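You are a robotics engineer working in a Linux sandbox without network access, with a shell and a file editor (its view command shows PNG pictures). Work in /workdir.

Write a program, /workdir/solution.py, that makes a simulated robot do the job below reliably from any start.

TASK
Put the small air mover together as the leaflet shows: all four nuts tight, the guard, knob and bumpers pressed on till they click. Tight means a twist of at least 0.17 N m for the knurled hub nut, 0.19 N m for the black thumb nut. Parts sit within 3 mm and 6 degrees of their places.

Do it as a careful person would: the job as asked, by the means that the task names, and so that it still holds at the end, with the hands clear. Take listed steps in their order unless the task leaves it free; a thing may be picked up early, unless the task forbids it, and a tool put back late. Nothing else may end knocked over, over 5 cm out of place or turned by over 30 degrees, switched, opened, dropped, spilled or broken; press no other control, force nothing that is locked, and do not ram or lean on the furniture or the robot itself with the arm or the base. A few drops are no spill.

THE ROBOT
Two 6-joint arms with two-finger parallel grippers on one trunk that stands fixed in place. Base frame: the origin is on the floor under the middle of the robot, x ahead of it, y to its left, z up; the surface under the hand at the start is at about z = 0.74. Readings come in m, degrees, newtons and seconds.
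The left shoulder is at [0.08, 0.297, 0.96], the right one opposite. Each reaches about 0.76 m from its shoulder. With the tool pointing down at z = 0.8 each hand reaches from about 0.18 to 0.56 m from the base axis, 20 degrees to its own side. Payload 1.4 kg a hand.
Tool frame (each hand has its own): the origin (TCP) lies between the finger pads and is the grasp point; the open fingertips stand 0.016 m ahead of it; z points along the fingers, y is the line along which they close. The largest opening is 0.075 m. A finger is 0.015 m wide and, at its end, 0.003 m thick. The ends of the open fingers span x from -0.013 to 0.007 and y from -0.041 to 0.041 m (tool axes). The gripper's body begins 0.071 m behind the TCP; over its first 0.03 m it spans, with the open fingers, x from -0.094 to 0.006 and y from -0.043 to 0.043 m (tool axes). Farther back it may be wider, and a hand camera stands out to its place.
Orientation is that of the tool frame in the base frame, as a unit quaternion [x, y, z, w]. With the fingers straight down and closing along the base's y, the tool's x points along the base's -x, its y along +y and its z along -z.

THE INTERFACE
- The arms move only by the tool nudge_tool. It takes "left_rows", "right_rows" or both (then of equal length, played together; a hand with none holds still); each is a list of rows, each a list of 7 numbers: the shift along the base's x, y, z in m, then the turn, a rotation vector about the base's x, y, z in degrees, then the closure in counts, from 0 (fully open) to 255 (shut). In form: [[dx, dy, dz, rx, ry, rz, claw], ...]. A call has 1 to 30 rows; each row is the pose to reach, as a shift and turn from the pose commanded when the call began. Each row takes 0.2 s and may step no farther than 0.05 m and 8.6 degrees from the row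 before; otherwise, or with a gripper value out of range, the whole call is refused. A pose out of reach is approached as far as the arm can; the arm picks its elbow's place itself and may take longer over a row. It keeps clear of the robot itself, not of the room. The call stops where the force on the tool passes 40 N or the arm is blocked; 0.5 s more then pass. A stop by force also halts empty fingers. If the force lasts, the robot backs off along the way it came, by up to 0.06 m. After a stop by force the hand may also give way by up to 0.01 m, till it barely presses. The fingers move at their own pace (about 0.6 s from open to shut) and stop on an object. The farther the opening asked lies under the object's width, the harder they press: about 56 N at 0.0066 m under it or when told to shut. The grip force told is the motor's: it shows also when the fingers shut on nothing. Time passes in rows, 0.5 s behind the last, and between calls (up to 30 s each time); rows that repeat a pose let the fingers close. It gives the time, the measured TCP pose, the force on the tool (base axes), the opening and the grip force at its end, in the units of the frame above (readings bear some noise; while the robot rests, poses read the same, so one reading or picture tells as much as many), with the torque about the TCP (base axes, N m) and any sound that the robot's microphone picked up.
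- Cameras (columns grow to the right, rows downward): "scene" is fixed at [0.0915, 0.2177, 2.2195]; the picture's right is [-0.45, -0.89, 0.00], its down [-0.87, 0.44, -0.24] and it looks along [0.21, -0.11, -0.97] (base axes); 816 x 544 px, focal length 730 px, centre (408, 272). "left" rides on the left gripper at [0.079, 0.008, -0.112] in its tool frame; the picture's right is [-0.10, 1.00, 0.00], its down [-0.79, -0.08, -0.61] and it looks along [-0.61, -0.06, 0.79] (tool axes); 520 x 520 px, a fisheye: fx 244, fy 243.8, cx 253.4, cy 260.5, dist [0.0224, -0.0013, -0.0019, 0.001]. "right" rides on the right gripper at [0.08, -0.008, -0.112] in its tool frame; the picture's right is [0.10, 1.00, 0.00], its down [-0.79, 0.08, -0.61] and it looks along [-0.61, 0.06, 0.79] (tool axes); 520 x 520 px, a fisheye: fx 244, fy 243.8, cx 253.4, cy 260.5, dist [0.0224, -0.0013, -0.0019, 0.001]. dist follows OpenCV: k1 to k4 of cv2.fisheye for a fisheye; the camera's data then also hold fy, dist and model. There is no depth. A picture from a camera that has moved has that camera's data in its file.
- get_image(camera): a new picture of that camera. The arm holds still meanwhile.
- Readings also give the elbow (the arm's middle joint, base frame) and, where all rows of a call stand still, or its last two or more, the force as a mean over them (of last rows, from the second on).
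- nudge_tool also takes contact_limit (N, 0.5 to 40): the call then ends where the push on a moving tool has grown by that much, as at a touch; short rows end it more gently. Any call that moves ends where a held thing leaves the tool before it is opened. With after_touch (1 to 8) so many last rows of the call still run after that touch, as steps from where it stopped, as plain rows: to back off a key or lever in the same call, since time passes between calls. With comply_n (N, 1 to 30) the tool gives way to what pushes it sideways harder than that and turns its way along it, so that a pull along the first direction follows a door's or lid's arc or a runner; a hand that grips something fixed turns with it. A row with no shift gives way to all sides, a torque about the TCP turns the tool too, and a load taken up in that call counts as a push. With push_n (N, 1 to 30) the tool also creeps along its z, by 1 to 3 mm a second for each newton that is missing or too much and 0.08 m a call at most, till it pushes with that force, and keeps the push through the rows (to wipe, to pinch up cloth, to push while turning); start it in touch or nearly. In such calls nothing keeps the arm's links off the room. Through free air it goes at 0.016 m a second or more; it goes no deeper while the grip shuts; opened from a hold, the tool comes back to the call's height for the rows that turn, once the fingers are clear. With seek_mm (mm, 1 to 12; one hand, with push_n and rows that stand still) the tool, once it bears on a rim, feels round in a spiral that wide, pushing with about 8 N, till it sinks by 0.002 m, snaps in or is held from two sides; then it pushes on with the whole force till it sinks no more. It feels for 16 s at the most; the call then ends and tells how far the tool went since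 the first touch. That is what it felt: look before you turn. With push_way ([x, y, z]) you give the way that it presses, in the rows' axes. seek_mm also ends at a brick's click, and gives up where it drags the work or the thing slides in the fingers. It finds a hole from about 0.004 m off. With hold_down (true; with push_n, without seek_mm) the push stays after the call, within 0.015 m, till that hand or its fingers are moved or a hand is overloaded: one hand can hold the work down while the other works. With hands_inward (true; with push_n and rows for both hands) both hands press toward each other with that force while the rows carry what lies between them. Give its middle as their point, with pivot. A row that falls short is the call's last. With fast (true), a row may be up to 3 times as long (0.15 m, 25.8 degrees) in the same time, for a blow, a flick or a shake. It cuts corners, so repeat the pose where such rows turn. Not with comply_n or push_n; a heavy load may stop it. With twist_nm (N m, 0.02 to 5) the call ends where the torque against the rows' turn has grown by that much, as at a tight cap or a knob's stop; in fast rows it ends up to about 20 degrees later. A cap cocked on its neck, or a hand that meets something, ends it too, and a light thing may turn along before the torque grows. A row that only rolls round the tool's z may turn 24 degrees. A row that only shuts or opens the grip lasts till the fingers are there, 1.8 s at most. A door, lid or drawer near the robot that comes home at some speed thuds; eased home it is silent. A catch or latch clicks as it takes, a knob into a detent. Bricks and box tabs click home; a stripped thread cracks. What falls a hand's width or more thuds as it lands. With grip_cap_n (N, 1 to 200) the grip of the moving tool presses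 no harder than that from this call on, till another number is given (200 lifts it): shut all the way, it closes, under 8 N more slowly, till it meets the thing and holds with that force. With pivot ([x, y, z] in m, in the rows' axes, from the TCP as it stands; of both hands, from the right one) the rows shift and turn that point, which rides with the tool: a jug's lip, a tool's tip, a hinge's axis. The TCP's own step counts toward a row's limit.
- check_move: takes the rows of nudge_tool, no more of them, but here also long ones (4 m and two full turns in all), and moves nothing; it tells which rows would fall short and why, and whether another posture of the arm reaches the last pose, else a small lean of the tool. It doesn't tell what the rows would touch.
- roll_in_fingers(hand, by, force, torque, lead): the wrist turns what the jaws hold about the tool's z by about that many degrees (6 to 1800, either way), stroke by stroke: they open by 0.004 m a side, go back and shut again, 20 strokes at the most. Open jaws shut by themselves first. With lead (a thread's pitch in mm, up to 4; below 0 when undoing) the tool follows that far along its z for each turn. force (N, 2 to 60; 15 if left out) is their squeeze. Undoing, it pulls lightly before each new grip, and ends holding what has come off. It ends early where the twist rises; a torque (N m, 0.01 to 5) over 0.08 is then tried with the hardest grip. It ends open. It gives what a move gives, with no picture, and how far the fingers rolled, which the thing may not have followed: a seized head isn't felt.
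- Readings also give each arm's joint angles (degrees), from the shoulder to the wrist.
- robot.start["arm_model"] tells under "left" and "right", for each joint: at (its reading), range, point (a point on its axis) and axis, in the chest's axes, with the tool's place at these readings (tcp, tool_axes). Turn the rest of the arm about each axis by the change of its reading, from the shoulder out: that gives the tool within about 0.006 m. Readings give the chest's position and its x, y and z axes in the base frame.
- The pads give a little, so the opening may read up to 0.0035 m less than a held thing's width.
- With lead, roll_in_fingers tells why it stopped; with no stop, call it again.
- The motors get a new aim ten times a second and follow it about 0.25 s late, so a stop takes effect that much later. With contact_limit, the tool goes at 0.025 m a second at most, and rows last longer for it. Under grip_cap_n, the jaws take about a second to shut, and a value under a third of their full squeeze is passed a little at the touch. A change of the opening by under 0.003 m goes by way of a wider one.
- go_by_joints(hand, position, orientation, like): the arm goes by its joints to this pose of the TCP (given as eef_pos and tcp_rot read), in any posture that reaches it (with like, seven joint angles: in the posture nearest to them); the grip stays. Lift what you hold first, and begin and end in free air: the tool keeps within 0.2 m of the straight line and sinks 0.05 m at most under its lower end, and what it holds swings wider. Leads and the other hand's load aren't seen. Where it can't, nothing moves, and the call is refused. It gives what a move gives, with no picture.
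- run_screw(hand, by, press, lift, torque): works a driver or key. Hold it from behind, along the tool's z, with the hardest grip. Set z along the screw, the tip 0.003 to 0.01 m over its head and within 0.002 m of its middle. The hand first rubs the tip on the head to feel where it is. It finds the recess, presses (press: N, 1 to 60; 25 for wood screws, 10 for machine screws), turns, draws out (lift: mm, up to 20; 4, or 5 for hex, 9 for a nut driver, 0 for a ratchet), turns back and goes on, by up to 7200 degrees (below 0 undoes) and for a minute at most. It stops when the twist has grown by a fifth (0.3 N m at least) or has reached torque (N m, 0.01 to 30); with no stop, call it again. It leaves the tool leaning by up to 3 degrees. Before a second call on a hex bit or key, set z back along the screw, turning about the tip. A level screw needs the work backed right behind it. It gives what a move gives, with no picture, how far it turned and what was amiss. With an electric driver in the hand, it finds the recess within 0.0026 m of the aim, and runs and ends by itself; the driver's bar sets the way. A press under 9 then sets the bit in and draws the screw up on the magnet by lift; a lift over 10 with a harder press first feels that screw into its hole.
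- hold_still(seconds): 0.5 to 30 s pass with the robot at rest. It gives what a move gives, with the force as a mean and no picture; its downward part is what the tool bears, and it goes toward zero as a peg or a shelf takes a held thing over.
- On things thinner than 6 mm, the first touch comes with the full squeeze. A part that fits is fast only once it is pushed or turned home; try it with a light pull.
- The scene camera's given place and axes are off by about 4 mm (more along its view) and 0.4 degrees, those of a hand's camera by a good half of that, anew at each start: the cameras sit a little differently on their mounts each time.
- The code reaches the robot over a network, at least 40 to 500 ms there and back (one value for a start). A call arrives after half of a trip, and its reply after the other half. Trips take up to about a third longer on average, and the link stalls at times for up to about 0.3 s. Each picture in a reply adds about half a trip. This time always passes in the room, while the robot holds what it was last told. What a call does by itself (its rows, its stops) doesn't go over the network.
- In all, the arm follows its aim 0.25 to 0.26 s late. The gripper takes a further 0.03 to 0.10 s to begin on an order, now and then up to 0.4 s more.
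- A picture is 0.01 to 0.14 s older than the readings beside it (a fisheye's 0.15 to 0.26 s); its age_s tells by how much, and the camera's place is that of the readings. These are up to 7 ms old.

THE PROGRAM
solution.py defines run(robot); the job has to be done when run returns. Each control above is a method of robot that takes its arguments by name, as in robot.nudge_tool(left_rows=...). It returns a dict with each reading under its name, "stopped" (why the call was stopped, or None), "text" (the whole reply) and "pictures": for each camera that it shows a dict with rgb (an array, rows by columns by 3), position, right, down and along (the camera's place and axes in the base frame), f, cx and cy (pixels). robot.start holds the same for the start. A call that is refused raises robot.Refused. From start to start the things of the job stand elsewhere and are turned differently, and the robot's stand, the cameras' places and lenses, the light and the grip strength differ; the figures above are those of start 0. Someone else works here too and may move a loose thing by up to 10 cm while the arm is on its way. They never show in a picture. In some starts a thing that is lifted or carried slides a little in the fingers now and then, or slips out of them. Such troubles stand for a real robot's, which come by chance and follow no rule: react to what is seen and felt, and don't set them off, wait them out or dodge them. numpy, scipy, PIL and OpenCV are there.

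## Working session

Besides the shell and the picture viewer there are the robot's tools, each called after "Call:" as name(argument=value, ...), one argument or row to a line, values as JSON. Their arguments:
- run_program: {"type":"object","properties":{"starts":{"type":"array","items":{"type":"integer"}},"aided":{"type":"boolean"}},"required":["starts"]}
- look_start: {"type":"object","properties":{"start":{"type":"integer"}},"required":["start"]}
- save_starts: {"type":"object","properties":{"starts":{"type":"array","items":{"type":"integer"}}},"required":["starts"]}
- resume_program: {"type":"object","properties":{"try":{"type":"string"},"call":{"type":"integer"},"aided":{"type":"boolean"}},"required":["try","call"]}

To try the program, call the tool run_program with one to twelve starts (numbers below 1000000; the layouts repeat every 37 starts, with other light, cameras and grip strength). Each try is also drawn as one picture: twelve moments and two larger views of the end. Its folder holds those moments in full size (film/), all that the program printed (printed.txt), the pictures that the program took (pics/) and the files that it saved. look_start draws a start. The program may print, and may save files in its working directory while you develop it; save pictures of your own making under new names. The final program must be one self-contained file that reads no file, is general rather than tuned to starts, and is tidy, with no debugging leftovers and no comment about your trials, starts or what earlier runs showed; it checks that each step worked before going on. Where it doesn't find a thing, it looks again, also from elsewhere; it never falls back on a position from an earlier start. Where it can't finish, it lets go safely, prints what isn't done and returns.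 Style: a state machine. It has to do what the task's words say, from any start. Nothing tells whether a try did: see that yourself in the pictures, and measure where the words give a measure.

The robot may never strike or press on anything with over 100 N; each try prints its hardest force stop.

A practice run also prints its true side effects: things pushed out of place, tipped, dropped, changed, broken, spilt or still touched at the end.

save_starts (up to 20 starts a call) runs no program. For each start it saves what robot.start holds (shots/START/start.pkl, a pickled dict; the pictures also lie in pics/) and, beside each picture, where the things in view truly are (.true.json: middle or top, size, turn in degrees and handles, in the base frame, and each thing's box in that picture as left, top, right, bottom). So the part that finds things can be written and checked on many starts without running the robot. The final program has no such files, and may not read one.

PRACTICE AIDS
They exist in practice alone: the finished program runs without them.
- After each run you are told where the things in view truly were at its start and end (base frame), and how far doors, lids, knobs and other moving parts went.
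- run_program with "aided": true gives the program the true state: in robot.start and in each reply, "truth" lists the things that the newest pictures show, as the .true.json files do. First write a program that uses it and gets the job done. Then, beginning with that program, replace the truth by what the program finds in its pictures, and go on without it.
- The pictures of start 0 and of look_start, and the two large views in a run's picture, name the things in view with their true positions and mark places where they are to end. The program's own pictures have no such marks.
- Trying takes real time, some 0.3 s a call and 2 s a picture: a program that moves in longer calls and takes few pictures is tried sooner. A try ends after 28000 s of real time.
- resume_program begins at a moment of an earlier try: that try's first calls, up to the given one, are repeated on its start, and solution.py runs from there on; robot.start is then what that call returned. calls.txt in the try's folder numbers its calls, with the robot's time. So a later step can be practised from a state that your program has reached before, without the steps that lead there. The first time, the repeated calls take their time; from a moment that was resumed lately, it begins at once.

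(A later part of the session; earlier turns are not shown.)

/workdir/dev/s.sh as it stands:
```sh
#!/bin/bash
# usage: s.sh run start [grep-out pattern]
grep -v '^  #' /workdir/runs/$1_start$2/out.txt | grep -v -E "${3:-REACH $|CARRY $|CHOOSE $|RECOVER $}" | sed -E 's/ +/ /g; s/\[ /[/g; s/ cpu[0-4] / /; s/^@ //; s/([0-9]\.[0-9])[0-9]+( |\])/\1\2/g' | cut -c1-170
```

```bash
cd /workdir/dev; grep -n -B6 -A14 'stopped on its way' ../runs/019_start13/out.txt | cut -c1-260; grep -h STOP ../runs/019_start*/out.txt | grep -v torque | cut -c1-250 | head; echo; ./s.sh 019 5 | grep -A34 'upper RELEASE' | tail -34 | cut -c1-150
```

```text
155-  #117 t217 r 7r [ -1.78   1.46 -46.79] 1d c121.0  -> [ 637.1 -365.4  757.1] F[-3.3 -0.2  1.8] Mz-0.05 g39.2/0  
156-  #118 look r fin0.77/38 imp0.80/195 gri0.85/59
157-  #119 t218 r 1r [0. 0. 0.] 0d c212.0 {'grip_cap_n': 200} -> [ 637.6 -365.5  756.8] F[-0.9 -0.2  2.8] Mz0.03 g23.8/52  
158-  #120 t220 r 4r [-1.48  0.17 29.66] 0d c212.0  -> [ 634.8 -365.   778.3] F[ 0.2  0.9 -4.4] Mz-0.01 g23.8/53  
159-@ 116-120 t214+5 cpu0 impeller GRASP gap 23.8
160-  #121 t222 r 13r [-195.55  241.29   84.15] 37d c212.0  -> [ 589.9 -231.8  885.7] F[-6.1 -0.9 -1. ] Mz0.05 g12.5/0 STOP stopped in row 8 (right hand): the held thing left the tool; the commanded pose is now the measured one stopped in row 8 (right hand): t
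161:impeller, carry: the right arm was stopped on its way
162-@ 120-121 t220+2 cpu0 impeller CARRY BAD 
163-  #122 t222 r 1r [0. 0. 0.] 0d c212.0  -> [ 590.2 -232.4  886. ] F[-6.8 -1.5 -1. ] Mz0.05 g12.5/0  
164-  #123 t224 r 1r [0. 0. 0.] 0d c168.0 {'grip_cap_n': 200} -> [ 590.5 -232.1  885.9] F[-7.7 -0.7 -0.9] Mz0.04 g25.7/0  
165-  #124 t225 r 6r [-1.43 -0.17 41.98] 0d c168.0  -> [ 590.6 -232.   924.4] F[-1.   0.1 -2.6] Mz0.03 g25.7/0  
166-  #125 look r fin0.82/38 low0.74/229 gri0.87/48
167-@ 121-125 t222+4 cpu1 impeller RECOVER 
168-@ 125-125 t225+0 cpu0 impeller CHOOSE impeller r30 cost 3.9 from [ 0.63 -0.34] to seat dyaw 90
169-  #126 t229 r 8r [  35.45 -106.54 -130.32] 7d c121.0  -> [ 619.9 -339.4  797.2] F[-7.4  0.3  0.7] Mz-0.03 g39.2/0  
170-  #127 look r fin0.83/38 low0.77/89 imp0.82/225 gri0.83/77
171-@ 125-127 t225+4 cpu0 impeller REACH 
172-  #128 t231 r 6r [  2.36  -0.44 -40.07] 1d c121.0  -> [ 624.1 -340.3  758.9] F[-0.8 -0.3  3.4] Mz-0.06 g39.2/0  
173-  #129 look r fin0.76/38 low0.82/49 imp0.81/223 gua0.59/7 gri0.86/64
174-  #130 t233 r 2r [-2.69 -1.97 -0.65] 1d c121.0  -> [ 623.  -340.4  757.2] F[-8.5  1.2  1. ] Mz-0.04 g39.2/0  
175-  #131 t234 r 1r [0. 0. 0.] 0d c212.0 {'grip_cap_n': 200} -> [ 623.9 -340.4  757.7] F[-9.2 -0.3  2.1] Mz0.01 g24.3/53  
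  #121 t222 r 13r [-195.55  241.29   84.15] 37d c212.0  -> [ 589.9 -231.8  885.7] F[-6.1 -0.9 -1. ] Mz0.05 g12.5/0 STOP stopped in row 8 (right hand): the held thing left the tool; the commanded pose is now the measured one stopped in row 8 (right ha
  #477 t867 r 26r [ 2.96 -3.52 -1.82] 71d c255.0 {'fast': False, 'twist_nm': 0.27} -> [461.3 -57.4 860.5] F[-4.5 -1.5 -0.5] Mz-0.03 g0.0/42 STOP stopped in row 25 (right hand): the held thing left the tool; the commanded pose is now the measured one 
  #324 t614 r 26r [ 2.17  0.38 -2.22] 71d c255.0 {'fast': False, 'twist_nm': 0.27} -> [437.1 -23.1 835.3] F[-3.9 -2.8 -1.6] Mz-0.04 g0.0/36 STOP stopped in row 24 (right hand): the held thing left the tool; the commanded pose is now the measured one 
  #746 t1434 r 26r [-2.27  1.97 -2.36] 71d c255.0 {'fast': False, 'twist_nm': 0.27} -> [541.6 -56.4 859.7] F[0.6 0.  0.3] Mz-0.07 g0.1/39 STOP stopped in row 26 (right hand): the held thing left the tool; the commanded pose is now the measured one st

342-342 t621+0 nut CHOOSE nut l45 cost 14.3 from [0.5 0.0] to [0.3 -0.1] dyaw -0
344-349 t628+8 nut GRASP gap 23.7
350-352 t640+3 nut ALIGN miss [1.7 -3.0 5.8] skew [0.2 0. ] m0.82/23
352-353 t643+2 nut INSERT miss [1.3 -3.1 1.5] skew [0.9 0. ] m0.82/23
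353-357 t645+4 nut RELEASE miss [1.8 -3.6 0.0] skew [0.0 0. ] m0.85/51 TRUE [165.5 -109.3 0. ] yaw -178 tilt 0
357-357 t649+0 nut CHOOSE nut r10 cost 0.9 from [0.3 -0.1] to seat dyaw -109
360-364 t660+7 nut GRASP gap 24.7
365-368 t670+4 nut ALIGN miss [0.5 0.9 11.9] skew [0.4 0. ] m0.84/28
368-371 t674+6 nut FEEL miss [-0.2 0.6 13.0] skew [0.4 0. ] m0.84/28
371-376 t680+6 cpu5 nut ALIGN miss [-0.1 1.2 11.4] skew [0.3 0. ] m0.84/30
376-379 t686+4 nut INSERT miss [0.2 0.2 -2.1] skew [0.1 0. ] m0.82/30 deeper 2.2
379-383 t690+5 nut RELEASE miss [0.0 -0.0 -0. ] skew [0.1 0. ] m0.75/46 TRUE [101.5 -9.3 98. ] yaw 179 tilt 0
383-446 t694+134 cpu8 nut SCREW turned 2313 z -7.0 m0.6 TRUE [101.5 -9.3 92. ] yaw 161 tilt 0
446-446 t828+0 nut CHOOSE nut l20 cost 2.2 from [0.5 0.1] to seat dyaw -90
449-454 t840+6 nut GRASP gap 23.4
455-458 t849+3 nut ALIGN miss [1.2 0.5 15.3] skew [0.4 0. ] m0.84/29
458-461 t852+5 nut FEEL miss [2.1 3.4 12.4] skew [0.9 0. ] m0.84/29
461-470 t857+9 cpu5 nut ALIGN miss [-0.7 0.3 10.1] skew [0.1 0. ] m0.84/27
470-473 t866+5 nut INSERT miss [1.5 0.1 11.6] skew [0.0 0. ] m0.84/27 deeper 1.0
473-476 t871+3 nut ALIGN miss [1.1 -0.7 12.3] skew [0.1 0. ] m0.82/29
476-479 t874+5 nut INSERT miss [2.4 -1.4 11.0] skew [0.6 0. ] m0.82/29 deeper 0.0
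479-482 t879+3 nut ALIGN miss [-0.3 0.9 11.8] skew [0.1 0. ] m0.84/28
482-485 t881+5 nut INSERT miss [-2.9 0.7 11.1] skew [0.3 0. ] m0.84/28 deeper 0.0
485-494 t886+9 cpu5 nut ALIGN miss [1.3 -0.2 12.3] skew [0.2 0. ] m0.85/29
494-497 t895+4 nut INSERT miss [-0.0 0.4 0.4] skew [0.1 0. ] m0.79/28 deeper 4.9
497-501 t899+4 nut RELEASE miss [0.1 0.5 0. ] skew [0.6 0. ] m0.80/49 TRUE [-65.5 77.7 98. ] yaw 84 tilt 0
501-586 t903+178 cpu7 nut SCREW turned 2369 z -6.6 m0.7 TRUE [-64.7 78.2 92. ] yaw -27 tilt 0
586-586 t1081+0 nut CHOOSE nut l0 cost 1.4 from [0.4 0.1] to seat dyaw -89
588-592 t1085+6 nut GRASP gap 24.6
593-598 t1096+6 cpu5 nut ALIGN miss [0.0 0.0 11.2] skew [0.1 0. ] m0.81/31
598-601 t1103+5 nut FEEL miss [2.3 1.6 11.9] skew [0.9 0. ] m0.81/31
601-604 t1108+4 nut ALIGN miss [0.0 1.0 12.5 ] skew [0.2 0. ] m0.80/31
604-607 t1112+6 nut INSERT miss [1.2 -1.6 11.0] skew [0.3 0. ] m0.80/31 deeper 0.0
607-610 t1118+3 nut ALIGN miss [2.0 -2.1 14.4] skew [0.2 0. ] m0.77/31
```

```bash
cd /workdir/dev; for f in $(grep -l "left the tool" ../runs/019_start*/out.txt); do echo == $f; grep -B4 -A12 "twist_nm.*left the tool" $f | sed 's/stopped in row/@/; s/; the commanded.*//' | cut -c1-210; done | head -70
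```

```text
== ../runs/019_start13/out.txt
== ../runs/019_start16/out.txt
  #473 t859 r 13r [-5.45 -1.93 -3.56] 159d c255.0 {'fast': True, 'twist_nm': 0.15} -> [455.5 -72.5 858.4] F[-1.7 -0.1 -0.2] Mz-0.04 g25.3/13 STOP @ 3 (right hand): the torque grew by the amount asked
  #474 t860 r 1r [0. 0. 0.] 0d c122.0  -> [456.2 -72.5 858.3] F[-0.6  0.6 -0.1] Mz-0.02 g39.6/0  
  #475 t861 r 2r [-2.69  1.95 -1.53] 8d c122.0 {'fast': True} -> [454.3 -70.6 858.9] F[-5.1 -3.  -0.9] Mz-0.01 g39.6/0  
  #476 t862 r 1r [0. 0. 0.] 0d c255.0 {'grip_cap_n': 200} -> [453.5 -71.1 858.7] F[-6.7 -4.1  0.2] Mz-0.08 g23.5/55  
  #477 t867 r 26r [ 2.96 -3.52 -1.82] 71d c255.0 {'fast': False, 'twist_nm': 0.27} -> [461.3 -57.4 860.5] F[-4.5 -1.5 -0.5] Mz-0.03 g0.0/42 STOP @ 25 (right hand): the held thing left the tool
  #478 t868 r 1r [0. 0. 0.] 0d c122.0  -> [459.7 -58.  859.3] F[ 3.5  3.3 -1. ] Mz-0.01 g39.1/0  
  #479 t870 r 5r [ -7.12 -15.26  -3.11] 58d c122.0 {'fast': True} -> [452.9 -72.9 855.9] F[ 1.3  1.4 -0.8] Mz-0.04 g39.1/0  
  #480 t872 r 1r [0. 0. 0.] 0d c255.0 {'grip_cap_n': 15} -> [453.8 -72.6 856.5] F[6.5 3.7 0.8] Mz-0.07 g24.2/11  
  #481 t873 r 13r [-4.55 -1.43  0.29] 159d c255.0 {'fast': True, 'twist_nm': 0.15} -> [452.5 -69.  856.4] F[3.3 4.  3. ] Mz-0.09 g24.2/11 STOP @ 3 (right hand): the torque grew by the amount asked
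  #482 t874 r 1r [0. 0. 0.] 0d c122.0  -> [451.5 -70.6 854.8] F[ 5.2  3.2 -0.2] Mz-0.06 g39.1/0  
  #483 t875 r 2r [ 2.44 -3.19  4.85] 14d c122.0 {'fast': True} -> [455.1 -73.8 858. ] F[ 0.3  0.6 -2.9] Mz-0.05 g39.1/0  
  #484 look r fin0.58/34 low0.66/253 upp0.73/322 imp0.77/24 kno0.82/39 hub0.70/7 nut0.68/47 gri0.75/41
  #485 t877 r 1r [0. 0. 0.] 0d c255.0 {'grip_cap_n': 200} -> [455.3 -73.3 858.6] F[5.3 4.5 0. ] Mz-0.1 g23.7/54  
  #486 t879 r 26r [ 2.23 -4.09 -6.16] 72d c255.0 {'fast': False, 'twist_nm': 0.27} -> [456.2 -74.1 857.5] F[ 0.4 -0.5  0.6] Mz-0.11 g23.2/54 STOP @ 5 (right hand): the torque grew by the amount asked
  #487 t880 r 1r [0. 0. 0.] 0d c122.0  -> [456.2 -74.1 857.5] F[ 0.4 -0.1  0.3] Mz0.0 g39.4/0  
  #488 t881 r 5r [-1.15 -0.7  32.1 ] 0d c122.0  -> [455.9 -75.  886.1] F[-0.1  1.  -2.3] Mz-0.04 g39.4/0  
  #489 look r fin0.67/33 low0.66/252 upp0.80/351 imp0.71/33 cap0.78/77 kno0.81/40 hub0.70/25 nut0.69/44 gri0.79/34
== ../runs/019_start39/out.txt
  #320 t605 r 12r [-3.69 -0.01 -3.05] 180d c255.0 {'fast': True, 'twist_nm': 0.15} -> [432.1 -38.3 834.3] F[3.6 3.1 1.2] Mz-0.05 g23.0/12 STOP @ 4 (right hand): the torque grew by the amount asked
  #321 t606 r 1r [0. 0. 0.] 0d c126.0  -> [432.5 -38.8 834.2] F[ 0.6  0.3 -0.8] Mz0.07 g37.7/0  
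  #322 t608 r 2r [-3.78 -1.53 -1.29] 18d c126.0 {'fast': True} -> [429.7 -39.1 835.6] F[-5.8 -2.7  1.3] Mz-0.05 g37.7/0  
  #323 t609 r 1r [0. 0. 0.] 0d c255.0 {'grip_cap_n': 200} -> [431.1 -38.7 835.4] F[-1.1  0.   1.7] Mz-0.03 g22.2/52  
  #324 t614 r 26r [ 2.17  0.38 -2.22] 71d c255.0 {'fast': False, 'twist_nm': 0.27} -> [437.1 -23.1 835.3] F[-3.9 -2.8 -1.6] Mz-0.04 g0.0/36 STOP @ 24 (right hand): the held thing left the tool
  #325 t615 r 1r [0. 0. 0.] 0d c126.0  -> [436.5 -22.5 835.7] F[1.7 0.5 0.3] Mz0.01 g38.1/0  
  #326 t617 r 5r [ -7.72 -16.32  -1.22] 58d c126.0 {'fast': True} -> [428.7 -44.  832.7] F[ 6.1  4.3 -1.4] Mz-0.07 g38.1/0  
  #327 t619 r 1r [0. 0. 0.] 0d c255.0 {'grip_cap_n': 15} -> [432.4 -40.9 833.4] F[ 1.  -0.1  0.5] Mz-0.03 g22.3/12  
  #328 t620 r 12r [-0.28  0.6  -1.13] 179d c255.0 {'fast': True, 'twist_nm': 0.15} -> [432.6 -40.8 833.2] F[3.2 3.7 2.1] Mz-0.12 g23.3/16 STOP @ 4 (right hand): the torque grew by the amount asked
  #329 t622 r 1r [0. 0. 0.] 0d c126.0  -> [432.5 -40.3 833.2] F[-0.3 -0.1 -0.3] Mz0.06 g37.8/0  
  #330 t623 r 3r [-3.45  1.15 -0.61] 25d c126.0 {'fast': True} -> [431.4 -41.7 832.4] F[1.4 1.1 1. ] Mz-0.05 g37.8/0  
  #331 look r fin0.65/37 low0.72/473 imp0.79/182 hub0.69/38
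  #332 t626 r 4r [0.35 0.75 1.68] 4d c126.0  -> [430.8 -39.3 835.3] F[-1.  -1.8  0.6] Mz0.05 g37.8/0  
  #333 t627 r 1r [0. 0. 0.] 0d c255.0 {'grip_cap_n': 200} -> [431.8 -38.9 835.4] F[5.8 4.5 4.5] Mz0.01 g21.9/52  
  #334 t630 r 25r [ 1.97  0.51 -2.08] 70d c255.0 {'fast': False, 'twist_nm': 0.27} -> [433.  -39.3 835.5] F[-1.9 -0.8 -0.9] Mz0.05 g21.1/52 STOP @ 5 (right hand): the torque grew by the amount asked
  #335 t631 r 1r [0. 0. 0.] 0d c126.0  -> [432.8 -38.9 835.6] F[-0.2  0.4  0.8] Mz-0.01 g38.1/0  
  #336 t632 r 5r [-1.01 -0.75 32.24] 0d c126.0  -> [430.8 -40.1 863. ] F[ 0.8 -0.1 -2.5] Mz-0.01 g38.1/0  
--
  #742 t1424 r 10r [-6.4   5.65 -5.14] 120d c255.0 {'fast': True, 'twist_nm': 0.15} -> [530.7 -64.2 853. ] F[4.9 2.3 2.7] Mz-0.02 g24.4/13 STOP @ 7 (right hand): the torque grew by the amount asked
  #743 t1425 r 1r [0. 0. 0.] 0d c122.0  -> [530.6 -62.9 853.1] F[ 0.2  0.  -0.2] Mz0.02 g39.1/0  
  #744 t1427 r 6r [-2.82 -5.74 -0.92] 67d c122.0 {'fast': True} -> [529.9 -67.  853.8] F[-6.  -1.4  0. ] Mz-0.07 g39.1/0  
  #745 t1428 r 1r [0. 0. 0.] 0d c255.0 {'grip_cap_n': 200} -> [531.3 -67.5 854.2] F[-3.3  0.1 -0.7] Mz-0.05 g24.7/52  
  #746 t1434 r 26r [-2.27  1.97 -2.36] 71d c255.0 {'fast': False, 'twist_nm': 0.27} -> [541.6 -56.4 859.7] F[0.6 0.  0.3] Mz-0.07 g0.1/39 STOP @ 26 (right hand): the held thing left the tool
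  #747 t1435 r 1r [0. 0. 0.] 0d c122.0  -> [541.6 -55.9 859.7] F[-4.4 -4.  -0.2] Mz-0.03 g38.9/0  
  #748 t1437 r 6r [-13.72 -13.53  -7.48] 66d c122.0 {'fast': True} -> [529.1 -71.  853.4] F[-9.  -2.9 -0.6] Mz-0.08 g38.9/0  
  #749 t1439 r 1r [0. 0. 0.] 0d c255.0 {'grip_cap_n': 15} -> [529.9 -71.  852.9] F[-1.6  0.6  0.4] Mz-0.02 g25.2/13  
  #750 t1441 r 10r [-2.25  5.03 -1.63] 121d c255.0 {'fast': True, 'twist_nm': 0.15} -> [529.3 -67.6 853.3] F[-7.2 -2.1 -1.8] Mz-0.09 g24.2/16 STOP @ 4 (right hand): the torque grew by the amount asked
  #751 t1442 r 1r [0. 0. 0.] 0d c122.0  -> [529.5 -67.  853.7] F[ 0.  -0.4 -0.3] Mz-0.01 g39.1/0  
  #752 t1444 r 4r [-1.42 -2.33 -1.08] 29d c122.0 {'fast': True} -> [529.5 -68.  854.1] F[-8.5 -2.3 -1.4] Mz-0.06 g39.1/0  
  #753 look r fin0.83/36 low0.60/148 upp0.68/383 imp0.67/59 cap0.72/33 hub0.73/24 nut0.71/49 nut0.69/40 nut0.83/12
  #754 t1447 r 4r [ 4.34 -3.84  3.36] 3d c122.0  -> [529.1 -71.7 852.4] F[ 9.1  2.6 -1.2] Mz0.05 g39.1/0  
  #755 t1448 r 1r [0. 0. 0.] 0d c255.0 {'grip_cap_n': 200} -> [530.2 -71.7 852.1] F[-9.2 -2.  -1.9] Mz-0.07 g24.8/52  
  #756 t1449 r 25r [-6.41  2.62 -6.02] 70d c255.0 {'fast': False, 'twist_nm': 0.27} -> [530.1 -71.4 851.4] F[-9.8 -1.8 -0.2] Mz-0.34 g24.8/52 STOP @ 3 (right hand): the torque grew by the amount asked
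  #757 t1450 r 1r [0. 0. 0.] 0d c122.0  -> [529.7 -70.9 851.3] F[-0.5 -0.9 -0.3] Mz0.01 g39.7/0  
  #758 t1452 r 5r [-1.23 -0.48 32.26] 0d c122.0  -> [528.7 -71.7 881.1] F[-0.7  0.2 -2.3] Mz-0.02 g39.7/0  
```

Call:
run_program(
  starts=[20,21,22,23,24,25,26,27,28,29,30,31],
)

```text
start 20: the program ran to its end; ended at 1391 s after 751 calls; force stops 0; side effects: none; picture: runs/020_start20/film.png
truly, at the start (base frame, m): lower fan shell middle [0.437, -0.03, 0.792], turned 88.0 degrees; rubber motor mount middle [0.388, 0.256, 0.747], turned -52.0 degrees; rubber motor mount middle [0.281, 0.31, 0.747], turned -35.0 degrees; rubber motor mount middle [0.36, 0.305, 0.747], turned -100.0 degrees; fan motor middle [0.436, -0.287, 0.771], turned -50.0 degrees; white impeller middle [0.633, -0.281, 0.754], turned 96.0 degrees; green capacitor middle [0.661, -0.44, 0.763], turned 87.0 degrees; snout grille middle [0.585, -0.435, 0.784], turned -90.0 degrees; upper fan shell middle [0.533, 0.238, 0.771], turned -89.0 degrees; knurled hub nut middle [0.325, -0.194, 0.747], turned -71.0 degrees; inlet guard middle [0.464, -0.468, 0.753], turned 179.0 degrees; yellow speed knob middle [0.47, 0.436, 0.749], turned -46.0 degrees; black thumb nut middle [0.352, 0.358, 0.748], turned -120.0 degrees; black thumb nut middle [0.333, 0.425, 0.748], turned 107.0 degrees; black thumb nut middle [0.286, -0.118, 0.748], turned 23.0 degrees; rubber bumper middle [0.351, 0.196, 0.749], turned -131.0 degrees
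truly, at the end (base frame, m): lower fan shell middle [0.438, -0.029, 0.792], turned 87.0 degrees; fan motor middle [0.419, -0.042, 0.792], turned -34.0 degrees; white impeller middle [0.413, -0.05, 0.803], turned 115.0 degrees; green capacitor middle [0.53, -0.035, 0.779], turned 149.0 degrees; upper fan shell middle [0.423, -0.029, 0.815], turned 87.0 degrees; knurled hub nut middle [0.413, -0.051, 0.819], turned 9.0 degrees; inlet guard middle [0.413, -0.051, 0.853], turned -124.0 degrees; yellow speed knob middle [0.532, 0.013, 0.783], turned 86.0 degrees; black thumb nut middle [0.331, -0.112, 0.839], turned 103.0 degrees; black thumb nut middle [0.506, -0.091, 0.839], turned -32.0 degrees; black thumb nut middle [0.427, 0.05, 0.839], turned 160.0 degrees; rubber bumper middle [0.422, -0.123, 0.841], turned -179.0 degrees; rubber bumper middle [0.345, -0.022, 0.841], turned 17.0 degrees; rubber bumper middle [0.471, -0.007, 0.841], turned 176.0 degrees
The air mover is assembled.
@ 750-751 t1385+5 cpu0 guard FINISH 
END calls 751 real 3372 cpu 195

start 21: the program ran to its end; ended at 1310 s after 726 calls; force stops 1, the hardest at 47 N; side effects: none; picture: runs/020_start21/film.png
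truly, at the start (base frame, m): lower fan shell middle [0.479, -0.074, 0.792], turned 7.0 degrees; rubber motor mount middle [0.417, 0.124, 0.747], turned -179.0 degrees; rubber motor mount middle [0.393, 0.276, 0.747], turned 144.0 degrees; rubber motor mount middle [0.391, 0.377, 0.747], turned -148.0 degrees; fan motor middle [0.466, -0.316, 0.771], turned -37.0 degrees; white impeller middle [0.622, -0.303, 0.754], turned 4.0 degrees; green capacitor middle [0.444, -0.429, 0.763], turned -43.0 degrees; snout grille middle [0.635, -0.435, 0.784], turned -90.0 degrees; upper fan shell middle [0.576, 0.237, 0.771], turned -90.0 degrees; knurled hub nut middle [0.37, -0.281, 0.747], turned 104.0 degrees; inlet guard middle [0.593, -0.548, 0.753], turned 20.0 degrees; yellow speed knob middle [0.394, 0.327, 0.749], turned -61.0 degrees; black thumb nut middle [0.406, 0.19, 0.748], turned -46.0 degrees; black thumb nut middle [0.539, 0.091, 0.748], turned 50.0 degrees; black thumb nut middle [0.368, 0.117, 0.748], turned -100.0 degrees; rubber bumper middle [0.338, 0.427, 0.749], turned -10.0 degrees
truly, at the end (base frame, m): lower fan shell middle [0.443, -0.042, 0.792], turned -49.0 degrees; fan motor middle [0.455, -0.002, 0.792], turned -50.0 degrees; white impeller middle [0.446, -0.009, 0.803], turned 8.0 degrees; green capacitor middle [0.373, -0.101, 0.779], turned 12.0 degrees; snout grille middle [0.57, -0.069, 0.786], turned -49.0 degrees; upper fan shell middle [0.455, -0.032, 0.815], turned -50.0 degrees; knurled hub nut middle [0.447, -0.009, 0.819], turned 41.0 degrees; inlet guard middle [0.447, -0.009, 0.853], turned 84.0 degrees; yellow speed knob middle [0.404, -0.137, 0.783], turned -46.0 degrees; black thumb nut middle [0.351, -0.045, 0.839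], turned -152.0 degrees; black thumb nut middle [0.506, -0.092, 0.839], turned 95.0 degrees; rubber bumper middle [0.391, 0.038, 0.841], turned -90.0 degrees; rubber bumper middle [0.515, 0.017, 0.841], turned 9.0 degrees; rubber bumper middle [0.434, -0.081, 0.841], turned -39.0 degrees
The air mover is assembled.
@ 725-726 t1305+5 cpu0 guard FINISH 
END calls 726 real 3207 cpu 207

start 22: the program ran to its end; ended at 1399 s after 781 calls; force stops 0; side effects: none; picture: runs/020_start22/film.png
truly, at the start (base frame, m): lower fan shell middle [0.451, -0.173, 0.792], turned -90.0 degrees; rubber motor mount middle [0.288, 0.146, 0.747], turned 81.0 degrees; rubber motor mount middle [0.361, -0.011, 0.747], turned 162.0 degrees; rubber motor mount middle [0.385, 0.15, 0.747], turned -119.0 degrees; fan motor middle [0.366, -0.41, 0.771], turned -3.0 degrees; white impeller middle [0.543, -0.401, 0.754], turned 71.0 degrees; green capacitor middle [0.486, -0.549, 0.763], turned -107.0 degrees; snout grille middle [0.585, -0.535, 0.784], turned -90.0 degrees; upper fan shell middle [0.53, 0.093, 0.771], turned -83.0 degrees; knurled hub nut middle [0.635, -0.232, 0.747], turned 11.0 degrees; inlet guard middle [0.401, -0.661, 0.753], turned -21.0 degrees; yellow speed knob middle [0.376, 0.296, 0.749], turned -159.0 degrees; black thumb nut middle [0.323, 0.238, 0.748], turned 145.0 degrees; black thumb nut middle [0.524, 0.298, 0.748], turned 47.0 degrees; black thumb nut middle [0.307, -0.31, 0.748], turned 9.0 degrees; rubber bumper middle [0.315, 0.098, 0.749], turned 8.0 degrees
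truly, at the end (base frame, m): lower fan shell middle [0.38, -0.081, 0.792], turned -45.0 degrees; fan motor middle [0.371, -0.045, 0.792], turned 75.0 degrees; white impeller middle [0.381, -0.048, 0.803], turned 91.0 degrees; green capacitor middle [0.315, -0.146, 0.779], turned -6.0 degrees; upper fan shell middle [0.391, -0.07, 0.815], turned -45.0 degrees; knurled hub nut middle [0.381, -0.048, 0.819], turned 19.0 degrees; inlet guard middle [0.381, -0.048, 0.853], turned 65.0 degrees; yellow speed knob middle [0.349, -0.18, 0.783], turned -45.0 degrees; black thumb nut middle [0.39, 0.053, 0.839], turned 94.0 degrees; black thumb nut middle [0.289, -0.091, 0.839], turned -86.0 degrees; black thumb nut middle [0.447, -0.126, 0.839], turned 27.0 degrees; rubber bumper middle [0.448, -0.017, 0.841], turned -27.0 degrees; rubber bumper middle [0.375, -0.121, 0.841], turned -123.0 degrees; rubber bumper middle [0.322, -0.006, 0.841], turned -114.0 degrees
The air mover is assembled.
@ 780-781 t1394+5 cpu0 guard FINISH 
END calls 781 real 3338 cpu 237

start 23: the program ran to its end; ended at 1627 s after 827 calls; force stops 0; side effects: none; picture: runs/020_start23/film.png
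truly, at the start (base frame, m): lower fan shell middle [0.567, -0.116, 0.792], turned -79.0 degrees; rubber motor mount middle [0.643, 0.372, 0.747], turned -132.0 degrees; rubber motor mount middle [0.378, 0.244, 0.747], turned 121.0 degrees; rubber motor mount middle [0.357, -0.057, 0.747], turned 5.0 degrees; fan motor middle [0.512, -0.341, 0.771], turned -86.0 degrees; white impeller middle [0.657, -0.348, 0.754], turned 168.0 degrees; green capacitor middle [0.354, -0.517, 0.763], turned -74.0 degrees; snout grille middle [0.635, -0.485, 0.784], turned -90.0 degrees; upper fan shell middle [0.584, 0.18, 0.771], turned 85.0 degrees; knurled hub nut middle [0.571, -0.639, 0.747], turned 128.0 degrees; inlet guard middle [0.508, -0.505, 0.753], turned 170.0 degrees; yellow speed knob middle [0.408, 0.096, 0.749], turned 30.0 degrees; black thumb nut middle [0.398, -0.046, 0.748], turned 85.0 degrees; black thumb nut middle [0.397, 0.01, 0.748], turned 107.0 degrees; black thumb nut middle [0.428, 0.197, 0.748], turned -89.0 degrees; rubber bumper middle [0.414, 0.412, 0.749], turned -164.0 degrees
truly, at the end (base frame, m): lower fan shell middle [0.434, -0.08, 0.792], turned -38.0 degrees; fan motor middle [0.438, -0.039, 0.792], turned -38.0 degrees; white impeller middle [0.431, -0.047, 0.803], turned 162.0 degrees; green capacitor middle [0.378, -0.153, 0.779], turned 5.0 degrees; upper fan shell middle [0.444, -0.069, 0.815], turned -37.0 degrees; knurled hub nut middle [0.431, -0.048, 0.819], turned 104.0 degrees; inlet guard middle [0.431, -0.048, 0.853], turned -126.0 degrees; yellow speed knob middle [0.416, -0.182, 0.783], turned -38.0 degrees; black thumb nut middle [0.506, -0.117, 0.839], turned -8.0 degrees; black thumb nut middle [0.427, 0.054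, 0.839], turned 68.0 degrees; black thumb nut middle [0.345, -0.102, 0.839], turned 17.0 degrees; rubber bumper middle [0.435, -0.121, 0.841], turned 108.0 degrees; rubber bumper middle [0.492, -0.008, 0.841], turned 34.0 degrees; rubber bumper middle [0.366, -0.015, 0.841], turned -7.0 degrees
The air mover is assembled.
@ 826-827 t1622+6 cpu0 guard FINISH 
END calls 827 real 3757 cpu 236

start 24: the program ran to its end; ended at 1565 s after 853 calls; force stops 0; side effects: none; picture: runs/020_start24/film.png
truly, at the start (base frame, m): lower fan shell middle [0.558, -0.07, 0.792], turned -88.0 degrees; rubber motor mount middle [0.412, 0.298, 0.747], turned 111.0 degrees; rubber motor mount middle [0.409, -0.041, 0.747], turned 130.0 degrees; rubber motor mount middle [0.61, 0.412, 0.747], turned 162.0 degrees; fan motor middle [0.499, -0.305, 0.771], turned 162.0 degrees; white impeller middle [0.665, -0.283, 0.754], turned -2.0 degrees; green capacitor middle [0.469, -0.218, 0.763], turned 167.0 degrees; snout grille middle [0.685, -0.435, 0.784], turned -90.0 degrees; upper fan shell middle [0.639, 0.228, 0.771], turned -92.0 degrees; knurled hub nut middle [0.763, -0.384, 0.747], turned -13.0 degrees; inlet guard middle [0.544, -0.451, 0.753], turned 173.0 degrees; yellow speed knob middle [0.467, 0.224, 0.749], turned -85.0 degrees; black thumb nut middle [0.535, 0.48, 0.748], turned 4.0 degrees; black thumb nut middle [0.492, 0.08, 0.748], turned 51.0 degrees; black thumb nut middle [0.403, 0.15, 0.748], turned 0.0 degrees; rubber bumper middle [0.441, 0.082, 0.749], turned 8.0 degrees
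truly, at the end (base frame, m): lower fan shell middle [0.483, -0.007, 0.792], turned -44.0 degrees; fan motor middle [0.487, 0.016, 0.792], turned -165.0 degrees; white impeller middle [0.484, 0.026, 0.803], turned 62.0 degrees; green capacitor middle [0.419, -0.072, 0.779], turned -172.0 degrees; upper fan shell middle [0.493, 0.004, 0.815], turned -44.0 degrees; knurled hub nut middle [0.484, 0.026, 0.819], turned -45.0 degrees; inlet guard middle [0.483, 0.026, 0.853], turned -127.0 degrees; yellow speed knob middle [0.453, -0.106, 0.783], turned -50.0 degrees; black thumb nut middle [0.392, -0.018, 0.839], turned -69.0 degrees; black thumb nut middle [0.492, 0.128, 0.839], turned 69.0 degrees; black thumb nut middle [0.55, -0.052, 0.839], turned -26.0 degrees; rubber bumper middle [0.477, -0.047, 0.841], turned -41.0 degrees; rubber bumper middle [0.549, 0.057, 0.841], turned -18.0 degrees; rubber bumper middle [0.423, 0.067, 0.841], turned -96.0 degrees
The air mover is assembled.
@ 852-853 t1559+6 cpu0 guard FINISH 
END calls 853 real 3624 cpu 247

start 25: the program ran to its end; ended at 1373 s after 732 calls; force stops 0; side effects: none; picture: runs/020_start25/film.png
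truly, at the start (base frame, m): lower fan shell middle [0.401, -0.123, 0.792], turned -90.0 degrees; rubber motor mount middle [0.347, 0.332, 0.747], turned 26.0 degrees; rubber motor mount middle [0.247, -0.104, 0.747], turned 98.0 degrees; rubber motor mount middle [0.245, 0.017, 0.747], turned -176.0 degrees; fan motor middle [0.43, -0.51, 0.771], turned 37.0 degrees; white impeller middle [0.552, -0.35, 0.754], turned 88.0 degrees; green capacitor middle [0.613, -0.527, 0.763], turned 117.0 degrees; snout grille middle [0.535, -0.485, 0.784], turned -90.0 degrees; upper fan shell middle [0.496, 0.217, 0.771], turned -95.0 degrees; knurled hub nut middle [0.327, -0.315, 0.747], turned 113.0 degrees; inlet guard middle [0.294, -0.545, 0.753], turned 177.0 degrees; yellow speed knob middle [0.322, 0.242, 0.749], turned 12.0 degrees; black thumb nut middle [0.302, 0.084, 0.748], turned -51.0 degrees; black thumb nut middle [0.588, -0.064, 0.748], turned -74.0 degrees; black thumb nut middle [0.403, 0.035, 0.748], turned -2.0 degrees; rubber bumper middle [0.438, 0.377, 0.749], turned -141.0 degrees
truly, at the end (base frame, m): lower fan shell middle [0.389, -0.039, 0.792], turned -74.0 degrees; fan motor middle [0.404, -0.021, 0.792], turned 165.0 degrees; white impeller middle [0.406, -0.011, 0.803], turned 129.0 degrees; green capacitor middle [0.301, -0.064, 0.779], turned -166.0 degrees; snout grille middle [0.492, -0.117, 0.786], turned -74.0 degrees; upper fan shell middle [0.404, -0.035, 0.815], turned -74.0 degrees; knurled hub nut middle [0.406, -0.01, 0.819], turned 104.0 degrees; inlet guard middle [0.406, -0.011, 0.853], turned -91.0 degrees; yellow speed knob middle [0.314, -0.11, 0.783], turned -74.0 degrees; black thumb nut middle [0.304, -0.003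, 0.839], turned -116.0 degrees; black thumb nut middle [0.426, -0.111, 0.839], turned -8.0 degrees; black thumb nut middle [0.463, 0.074, 0.839], turned 157.0 degrees; rubber bumper middle [0.374, 0.054, 0.841], turned 146.0 degrees; rubber bumper middle [0.365, -0.072, 0.841], turned 75.0 degrees; rubber bumper middle [0.479, -0.016, 0.841], turned 108.0 degrees
The air mover is assembled.
@ 731-732 t1367+5 cpu0 guard FINISH 
END calls 732 real 3306 cpu 207

start 26: the program ran to its end; ended at 750 s after 449 calls; force stops 0; side effects: none; picture: runs/020_start26/film.png
truly, at the start (base frame, m): lower fan shell middle [0.583, -0.147, 0.792], turned 10.0 degrees; rubber motor mount middle [0.512, 0.101, 0.747], turned 7.0 degrees; rubber motor mount middle [0.492, 0.175, 0.747], turned 63.0 degrees; rubber motor mount middle [0.578, 0.045, 0.747], turned -12.0 degrees; fan motor middle [0.47, -0.366, 0.771], turned -75.0 degrees; white impeller middle [0.638, -0.425, 0.754], turned -62.0 degrees; green capacitor middle [0.407, -0.479, 0.763], turned -17.0 degrees; snout grille middle [0.685, -0.535, 0.784], turned -90.0 degrees; upper fan shell middle [0.759, 0.192, 0.771], turned 103.0 degrees; knurled hub nut middle [0.416, -0.636, 0.747], turned 127.0 degrees; inlet guard middle [0.604, -0.659, 0.753], turned 124.0 degrees; yellow speed knob middle [0.42, 0.213, 0.749], turned 138.0 degrees; black thumb nut middle [0.434, 0.06, 0.748], turned -17.0 degrees; black thumb nut middle [0.398, -0.043, 0.748], turned -125.0 degrees; black thumb nut middle [0.42, -0.157, 0.748], turned -157.0 degrees; rubber bumper middle [0.463, 0.304, 0.749], turned -111.0 degrees
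truly, at the end (base frame, m): lower fan shell middle [0.466, -0.126, 0.792], turned -37.0 degrees; rubber motor mount middle [0.421, -0.088, 0.754], turned -22.0 degrees; rubber motor mount middle [0.479, -0.132, 0.754], turned 34.0 degrees; fan motor middle [0.469, -0.085, 0.792], turned -38.0 degrees; white impeller middle [0.463, -0.093, 0.803], turned -36.0 degrees; green capacitor middle [0.41, -0.2, 0.779], turned 62.0 degrees; snout grille middle [0.596, -0.127, 0.786], turned -37.0 degrees; upper fan shell middle [0.759, 0.192, 0.771], turned 103.0 degrees; knurled hub nut middle [0.463, -0.094, 0.819], turned 144.0 degrees; inlet guard middle [0.604, -0.659, 0.753], turned 124.0 degrees; yellow speed knob middle [0.448, -0.228, 0.783], turned -38.0 degrees; black thumb nut middle [0.434, 0.06, 0.748], turned -17.0 degrees; black thumb nut middle [0.405, 0.123, 0.748], turned -70.0 degrees; black thumb nut middle [0.474, -0.295, 0.748], turned -176.0 degrees; rubber bumper middle [0.463, 0.304, 0.749], turned -111.0 degrees; rubber bumper middle [0.498, 0.048, 0.749], turned -55.0 degrees
Not done: upper, nut, nut, nut, bumper, bumper, bumper, guard
@ 448-449 t743+6 cpu0 upper FINISH 
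END calls 449 real 1751 cpu 151

start 27: the program ran to its end; ended at 1888 s after 968 calls; force stops 0; side effects: none; picture: runs/020_start27/film.png
truly, at the start (base frame, m): lower fan shell middle [0.42, -0.17, 0.792], turned -97.0 degrees; rubber motor mount middle [0.328, 0.03, 0.747], turned 73.0 degrees; rubber motor mount middle [0.374, 0.209, 0.747], turned -9.0 degrees; rubber motor mount middle [0.489, 0.31, 0.747], turned -11.0 degrees; fan motor middle [0.319, -0.448, 0.771], turned 167.0 degrees; white impeller middle [0.541, -0.385, 0.754], turned -89.0 degrees; green capacitor middle [0.434, -0.658, 0.763], turned -36.0 degrees; snout grille middle [0.585, -0.535, 0.784], turned -90.0 degrees; upper fan shell middle [0.526, 0.137, 0.771], turned -90.0 degrees; knurled hub nut middle [0.524, -0.658, 0.747], turned 87.0 degrees; inlet guard middle [0.459, -0.54, 0.753], turned -87.0 degrees; yellow speed knob middle [0.384, 0.055, 0.749], turned 98.0 degrees; black thumb nut middle [0.538, -0.007, 0.748], turned 1.0 degrees; black thumb nut middle [0.328, 0.161, 0.748], turned -90.0 degrees; black thumb nut middle [0.584, -0.061, 0.748], turned 132.0 degrees; rubber bumper middle [0.341, 0.102, 0.749], turned -134.0 degrees
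truly, at the end (base frame, m): lower fan shell middle [0.398, -0.103, 0.792], turned -64.0 degrees; fan motor middle [0.409, -0.082, 0.792], turned 176.0 degrees; white impeller middle [0.409, -0.071, 0.803], turned -33.0 degrees; green capacitor middle [0.315, -0.143, 0.779], turned 59.0 degrees; snout grille middle [0.514, -0.16, 0.786], turned -64.0 degrees; upper fan shell middle [0.411, -0.096, 0.815], turned -64.0 degrees; knurled hub nut middle [0.409, -0.072, 0.819], turned 77.0 degrees; inlet guard middle [0.409, -0.072, 0.853], turned -18.0 degrees; yellow speed knob middle [0.337, -0.186, 0.783], turned -63.0 degrees; black thumb nut middle [0.45, 0.022, 0.839], turned 158.0 degrees; black thumb nut middle [0.447, -0.167, 0.839], turned 96.0 degrees; rubber bumper middle [0.482, -0.064, 0.841], turned -155.0 degrees; rubber bumper middle [0.38, -0.139, 0.841], turned 83.0 degrees; rubber bumper middle [0.366, -0.013, 0.841], turned -104.0 degrees
The air mover is assembled.
@ 967-968 t1883+5 cpu0 guard FINISH 
END calls 968 real 3934 cpu 428

start 28: the program ran to its end; ended at 1458 s after 830 calls; force stops 0; side effects: none; picture: runs/020_start28/film.png
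truly, at the start (base frame, m): lower fan shell middle [0.41, -0.021, 0.792], turned -90.0 degrees; rubber motor mount middle [0.26, 0.123, 0.747], turned -172.0 degrees; rubber motor mount middle [0.314, 0.34, 0.747], turned 62.0 degrees; rubber motor mount middle [0.248, 0.377, 0.747], turned -161.0 degrees; fan motor middle [0.335, -0.21, 0.771], turned 88.0 degrees; white impeller middle [0.52, -0.265, 0.754], turned 127.0 degrees; green capacitor middle [0.459, -0.43, 0.763], turned -176.0 degrees; snout grille middle [0.535, -0.385, 0.784], turned -90.0 degrees; upper fan shell middle [0.604, 0.389, 0.771], turned 50.0 degrees; knurled hub nut middle [0.303, -0.311, 0.747], turned -162.0 degrees; inlet guard middle [0.359, -0.447, 0.753], turned 85.0 degrees; yellow speed knob middle [0.397, 0.173, 0.749], turned -88.0 degrees; black thumb nut middle [0.229, 0.069, 0.748], turned 178.0 degrees; black thumb nut middle [0.58, 0.056, 0.748], turned -6.0 degrees; black thumb nut middle [0.514, 0.147, 0.748], turned -18.0 degrees; rubber bumper middle [0.248, 0.528, 0.749], turned -145.0 degrees
truly, at the end (base frame, m): lower fan shell middle [0.41, -0.02, 0.792], turned -89.0 degrees; fan motor middle [0.428, -0.007, 0.792], turned 150.0 degrees; white impeller middle [0.434, 0.003, 0.803], turned 158.0 degrees; green capacitor middle [0.318, -0.022, 0.779], turned -139.0 degrees; snout grille middle [0.491, -0.122, 0.786], turned -89.0 degrees; upper fan shell middle [0.425, -0.02, 0.815], turned -89.0 degrees; knurled hub nut middle [0.434, 0.003, 0.819], turned -145.0 degrees; inlet guard middle [0.434, 0.003, 0.853], turned 149.0 degrees; yellow speed knob middle [0.319, -0.07, 0.783], turned -90.0 degrees; black thumb nut middle [0.337, 0.035, 0.839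], turned -118.0 degrees; black thumb nut middle [0.427, -0.099, 0.839], turned 42.0 degrees; black thumb nut middle [0.51, 0.07, 0.839], turned -95.0 degrees; rubber bumper middle [0.379, -0.045, 0.841], turned 26.0 degrees; rubber bumper middle [0.503, -0.02, 0.841], turned -148.0 degrees; rubber bumper middle [0.419, 0.075, 0.841], turned -46.0 degrees
The air mover is assembled.
@ 829-830 t1453+6 cpu0 guard FINISH 
END calls 830 real 3537 cpu 239

start 29: the program ran to its end; ended at 1321 s after 686 calls; force stops 0; side effects: none; picture: runs/020_start29/film.png
truly, at the start (base frame, m): lower fan shell middle [0.451, 0.027, 0.792], turned -90.0 degrees; rubber motor mount middle [0.339, 0.27, 0.747], turned -27.0 degrees; rubber motor mount middle [0.347, 0.443, 0.747], turned -132.0 degrees; rubber motor mount middle [0.36, 0.338, 0.747], turned 71.0 degrees; fan motor middle [0.421, -0.171, 0.771], turned 30.0 degrees; white impeller middle [0.576, -0.176, 0.754], turned 9.0 degrees; green capacitor middle [0.31, -0.374, 0.763], turned -101.0 degrees; snout grille middle [0.585, -0.335, 0.784], turned -90.0 degrees; upper fan shell middle [0.585, 0.343, 0.771], turned -95.0 degrees; knurled hub nut middle [0.283, -0.111, 0.747], turned -12.0 degrees; inlet guard middle [0.438, -0.378, 0.753], turned 144.0 degrees; yellow speed knob middle [0.425, 0.422, 0.749], turned 19.0 degrees; black thumb nut middle [0.291, 0.159, 0.748], turned -159.0 degrees; black thumb nut middle [0.431, 0.198, 0.748], turned -166.0 degrees; black thumb nut middle [0.297, -0.05, 0.748], turned -94.0 degrees; rubber bumper middle [0.336, 0.556, 0.749], turned -170.0 degrees
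truly, at the end (base frame, m): lower fan shell middle [0.391, 0.03, 0.792], turned -75.0 degrees; fan motor middle [0.401, 0.065, 0.792], turned 44.0 degrees; white impeller middle [0.408, 0.058, 0.803], turned 37.0 degrees; green capacitor middle [0.302, 0.006, 0.779], turned -59.0 degrees; snout grille middle [0.493, -0.05, 0.786], turned -75.0 degrees; upper fan shell middle [0.406, 0.034, 0.815], turned -75.0 degrees; knurled hub nut middle [0.408, 0.058, 0.819], turned -57.0 degrees; inlet guard middle [0.409, 0.058, 0.853], turned -161.0 degrees; yellow speed knob middle [0.315, -0.04, 0.783], turned -76.0 degrees; black thumb nut middle [0.307, 0.066, 0.839], turned 146.0 degrees; black thumb nut middle [0.426, -0.043, 0.839], turned -109.0 degrees; rubber bumper middle [0.367, -0.002, 0.841], turned 45.0 degrees; rubber bumper middle [0.378, 0.124, 0.841], turned 132.0 degrees; rubber bumper middle [0.482, 0.052, 0.841], turned 50.0 degrees
The air mover is assembled.
@ 685-686 t1314+6 cpu0 guard FINISH 
END calls 686 real 3304 cpu 219

start 30: the program ran to its end; ended at 1393 s after 709 calls; force stops 0; side effects: none; picture: runs/020_start30/film.png
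truly, at the start (base frame, m): lower fan shell middle [0.588, -0.038, 0.792], turned 20.0 degrees; rubber motor mount middle [0.359, 0.302, 0.747], turned 56.0 degrees; rubber motor mount middle [0.414, -0.011, 0.747], turned 41.0 degrees; rubber motor mount middle [0.322, 0.23, 0.747], turned -67.0 degrees; fan motor middle [0.347, -0.258, 0.771], turned 26.0 degrees; white impeller middle [0.66, -0.277, 0.754], turned -79.0 degrees; green capacitor middle [0.48, -0.281, 0.763], turned -65.0 degrees; snout grille middle [0.635, -0.435, 0.784], turned -90.0 degrees; upper fan shell middle [0.576, 0.237, 0.771], turned -90.0 degrees; knurled hub nut middle [0.674, -0.474, 0.747], turned 151.0 degrees; inlet guard middle [0.511, -0.389, 0.753], turned -90.0 degrees; yellow speed knob middle [0.375, -0.07, 0.749], turned 145.0 degrees; black thumb nut middle [0.393, 0.162, 0.748], turned 118.0 degrees; black thumb nut middle [0.335, 0.002, 0.748], turned 155.0 degrees; black thumb nut middle [0.362, 0.097, 0.748], turned 88.0 degrees; rubber bumper middle [0.567, 0.427, 0.749], turned 40.0 degrees
truly, at the end (base frame, m): lower fan shell middle [0.427, -0.069, 0.792], turned -54.0 degrees; fan motor middle [0.424, -0.033, 0.792], turned 65.0 degrees; white impeller middle [0.433, -0.037, 0.803], turned -31.0 degrees; green capacitor middle [0.351, -0.123, 0.779], turned -54.0 degrees; snout grille middle [0.551, -0.108, 0.786], turned -54.0 degrees; upper fan shell middle [0.439, -0.06, 0.815], turned -54.0 degrees; knurled hub nut middle [0.433, -0.037, 0.819], turned 145.0 degrees; inlet guard middle [0.433, -0.036, 0.853], turned -42.0 degrees; yellow speed knob middle [0.379, -0.161, 0.783], turned -55.0 degrees; black thumb nut middle [0.459, 0.062, 0.839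], turned 32.0 degrees; black thumb nut middle [0.335, -0.064, 0.839], turned 124.0 degrees; black thumb nut middle [0.485, -0.125, 0.839], turned 12.0 degrees; rubber bumper middle [0.415, -0.107, 0.841], turned -70.0 degrees; rubber bumper middle [0.381, 0.015, 0.841], turned -175.0 degrees; rubber bumper middle [0.503, -0.017, 0.841], turned 18.0 degrees
The air mover is assembled.
@ 708-709 t1388+6 cpu0 guard FINISH 
END calls 709 real 3372 cpu 203

start 31: the program ran to its end; ended at 1633 s after 759 calls; force stops 0; side effects: none; picture: runs/020_start31/film.png
truly, at the start (base frame, m): lower fan shell middle [0.461, -0.097, 0.792], turned -91.0 degrees; rubber motor mount middle [0.353, 0.054, 0.747], turned -168.0 degrees; rubber motor mount middle [0.332, 0.13, 0.747], turned -50.0 degrees; rubber motor mount middle [0.322, 0.379, 0.747], turned -79.0 degrees; fan motor middle [0.398, -0.305, 0.771], turned 164.0 degrees; white impeller middle [0.644, -0.304, 0.754], turned -9.0 degrees; green capacitor middle [0.296, -0.492, 0.763], turned -33.0 degrees; snout grille middle [0.585, -0.435, 0.784], turned -90.0 degrees; upper fan shell middle [0.611, 0.264, 0.771], turned 88.0 degrees; knurled hub nut middle [0.298, -0.286, 0.747], turned 24.0 degrees; inlet guard middle [0.415, -0.49, 0.753], turned -25.0 degrees; yellow speed knob middle [0.547, 0.063, 0.749], turned 89.0 degrees; black thumb nut middle [0.374, 0.323, 0.748], turned 146.0 degrees; black thumb nut middle [0.625, -0.013, 0.748], turned -53.0 degrees; black thumb nut middle [0.432, 0.332, 0.748], turned -10.0 degrees; rubber bumper middle [0.331, 0.262, 0.749], turned -64.0 degrees
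truly, at the end (base frame, m): lower fan shell middle [0.399, -0.033, 0.792], turned -78.0 degrees; fan motor middle [0.415, -0.016, 0.792], turned 162.0 degrees; white impeller middle [0.418, -0.006, 0.803], turned 30.0 degrees; green capacitor middle [0.31, -0.052, 0.779], turned 20.0 degrees; snout grille middle [0.498, -0.117, 0.786], turned -78.0 degrees; upper fan shell middle [0.414, -0.031, 0.815], turned -78.0 degrees; knurled hub nut middle [0.418, -0.006, 0.819], turned 17.0 degrees; inlet guard middle [0.418, -0.007, 0.853], turned 43.0 degrees; yellow speed knob middle [0.32, -0.099, 0.783], turned -77.0 degrees; black thumb nut middle [0.317, 0.007, 0.839], turned 6.0 degrees; black thumb nut middle [0.431, -0.107, 0.839], turned -164.0 degrees; rubber bumper middle [0.39, 0.061, 0.841], turned -112.0 degrees; rubber bumper middle [0.373, -0.064, 0.841], turned 117.0 degrees; rubber bumper middle [0.49, -0.017, 0.841], turned 77.0 degrees
The air mover is assembled.
@ 758-759 t1627+6 cpu0 guard FINISH 
END calls 759 real 3729 cpu 216
```

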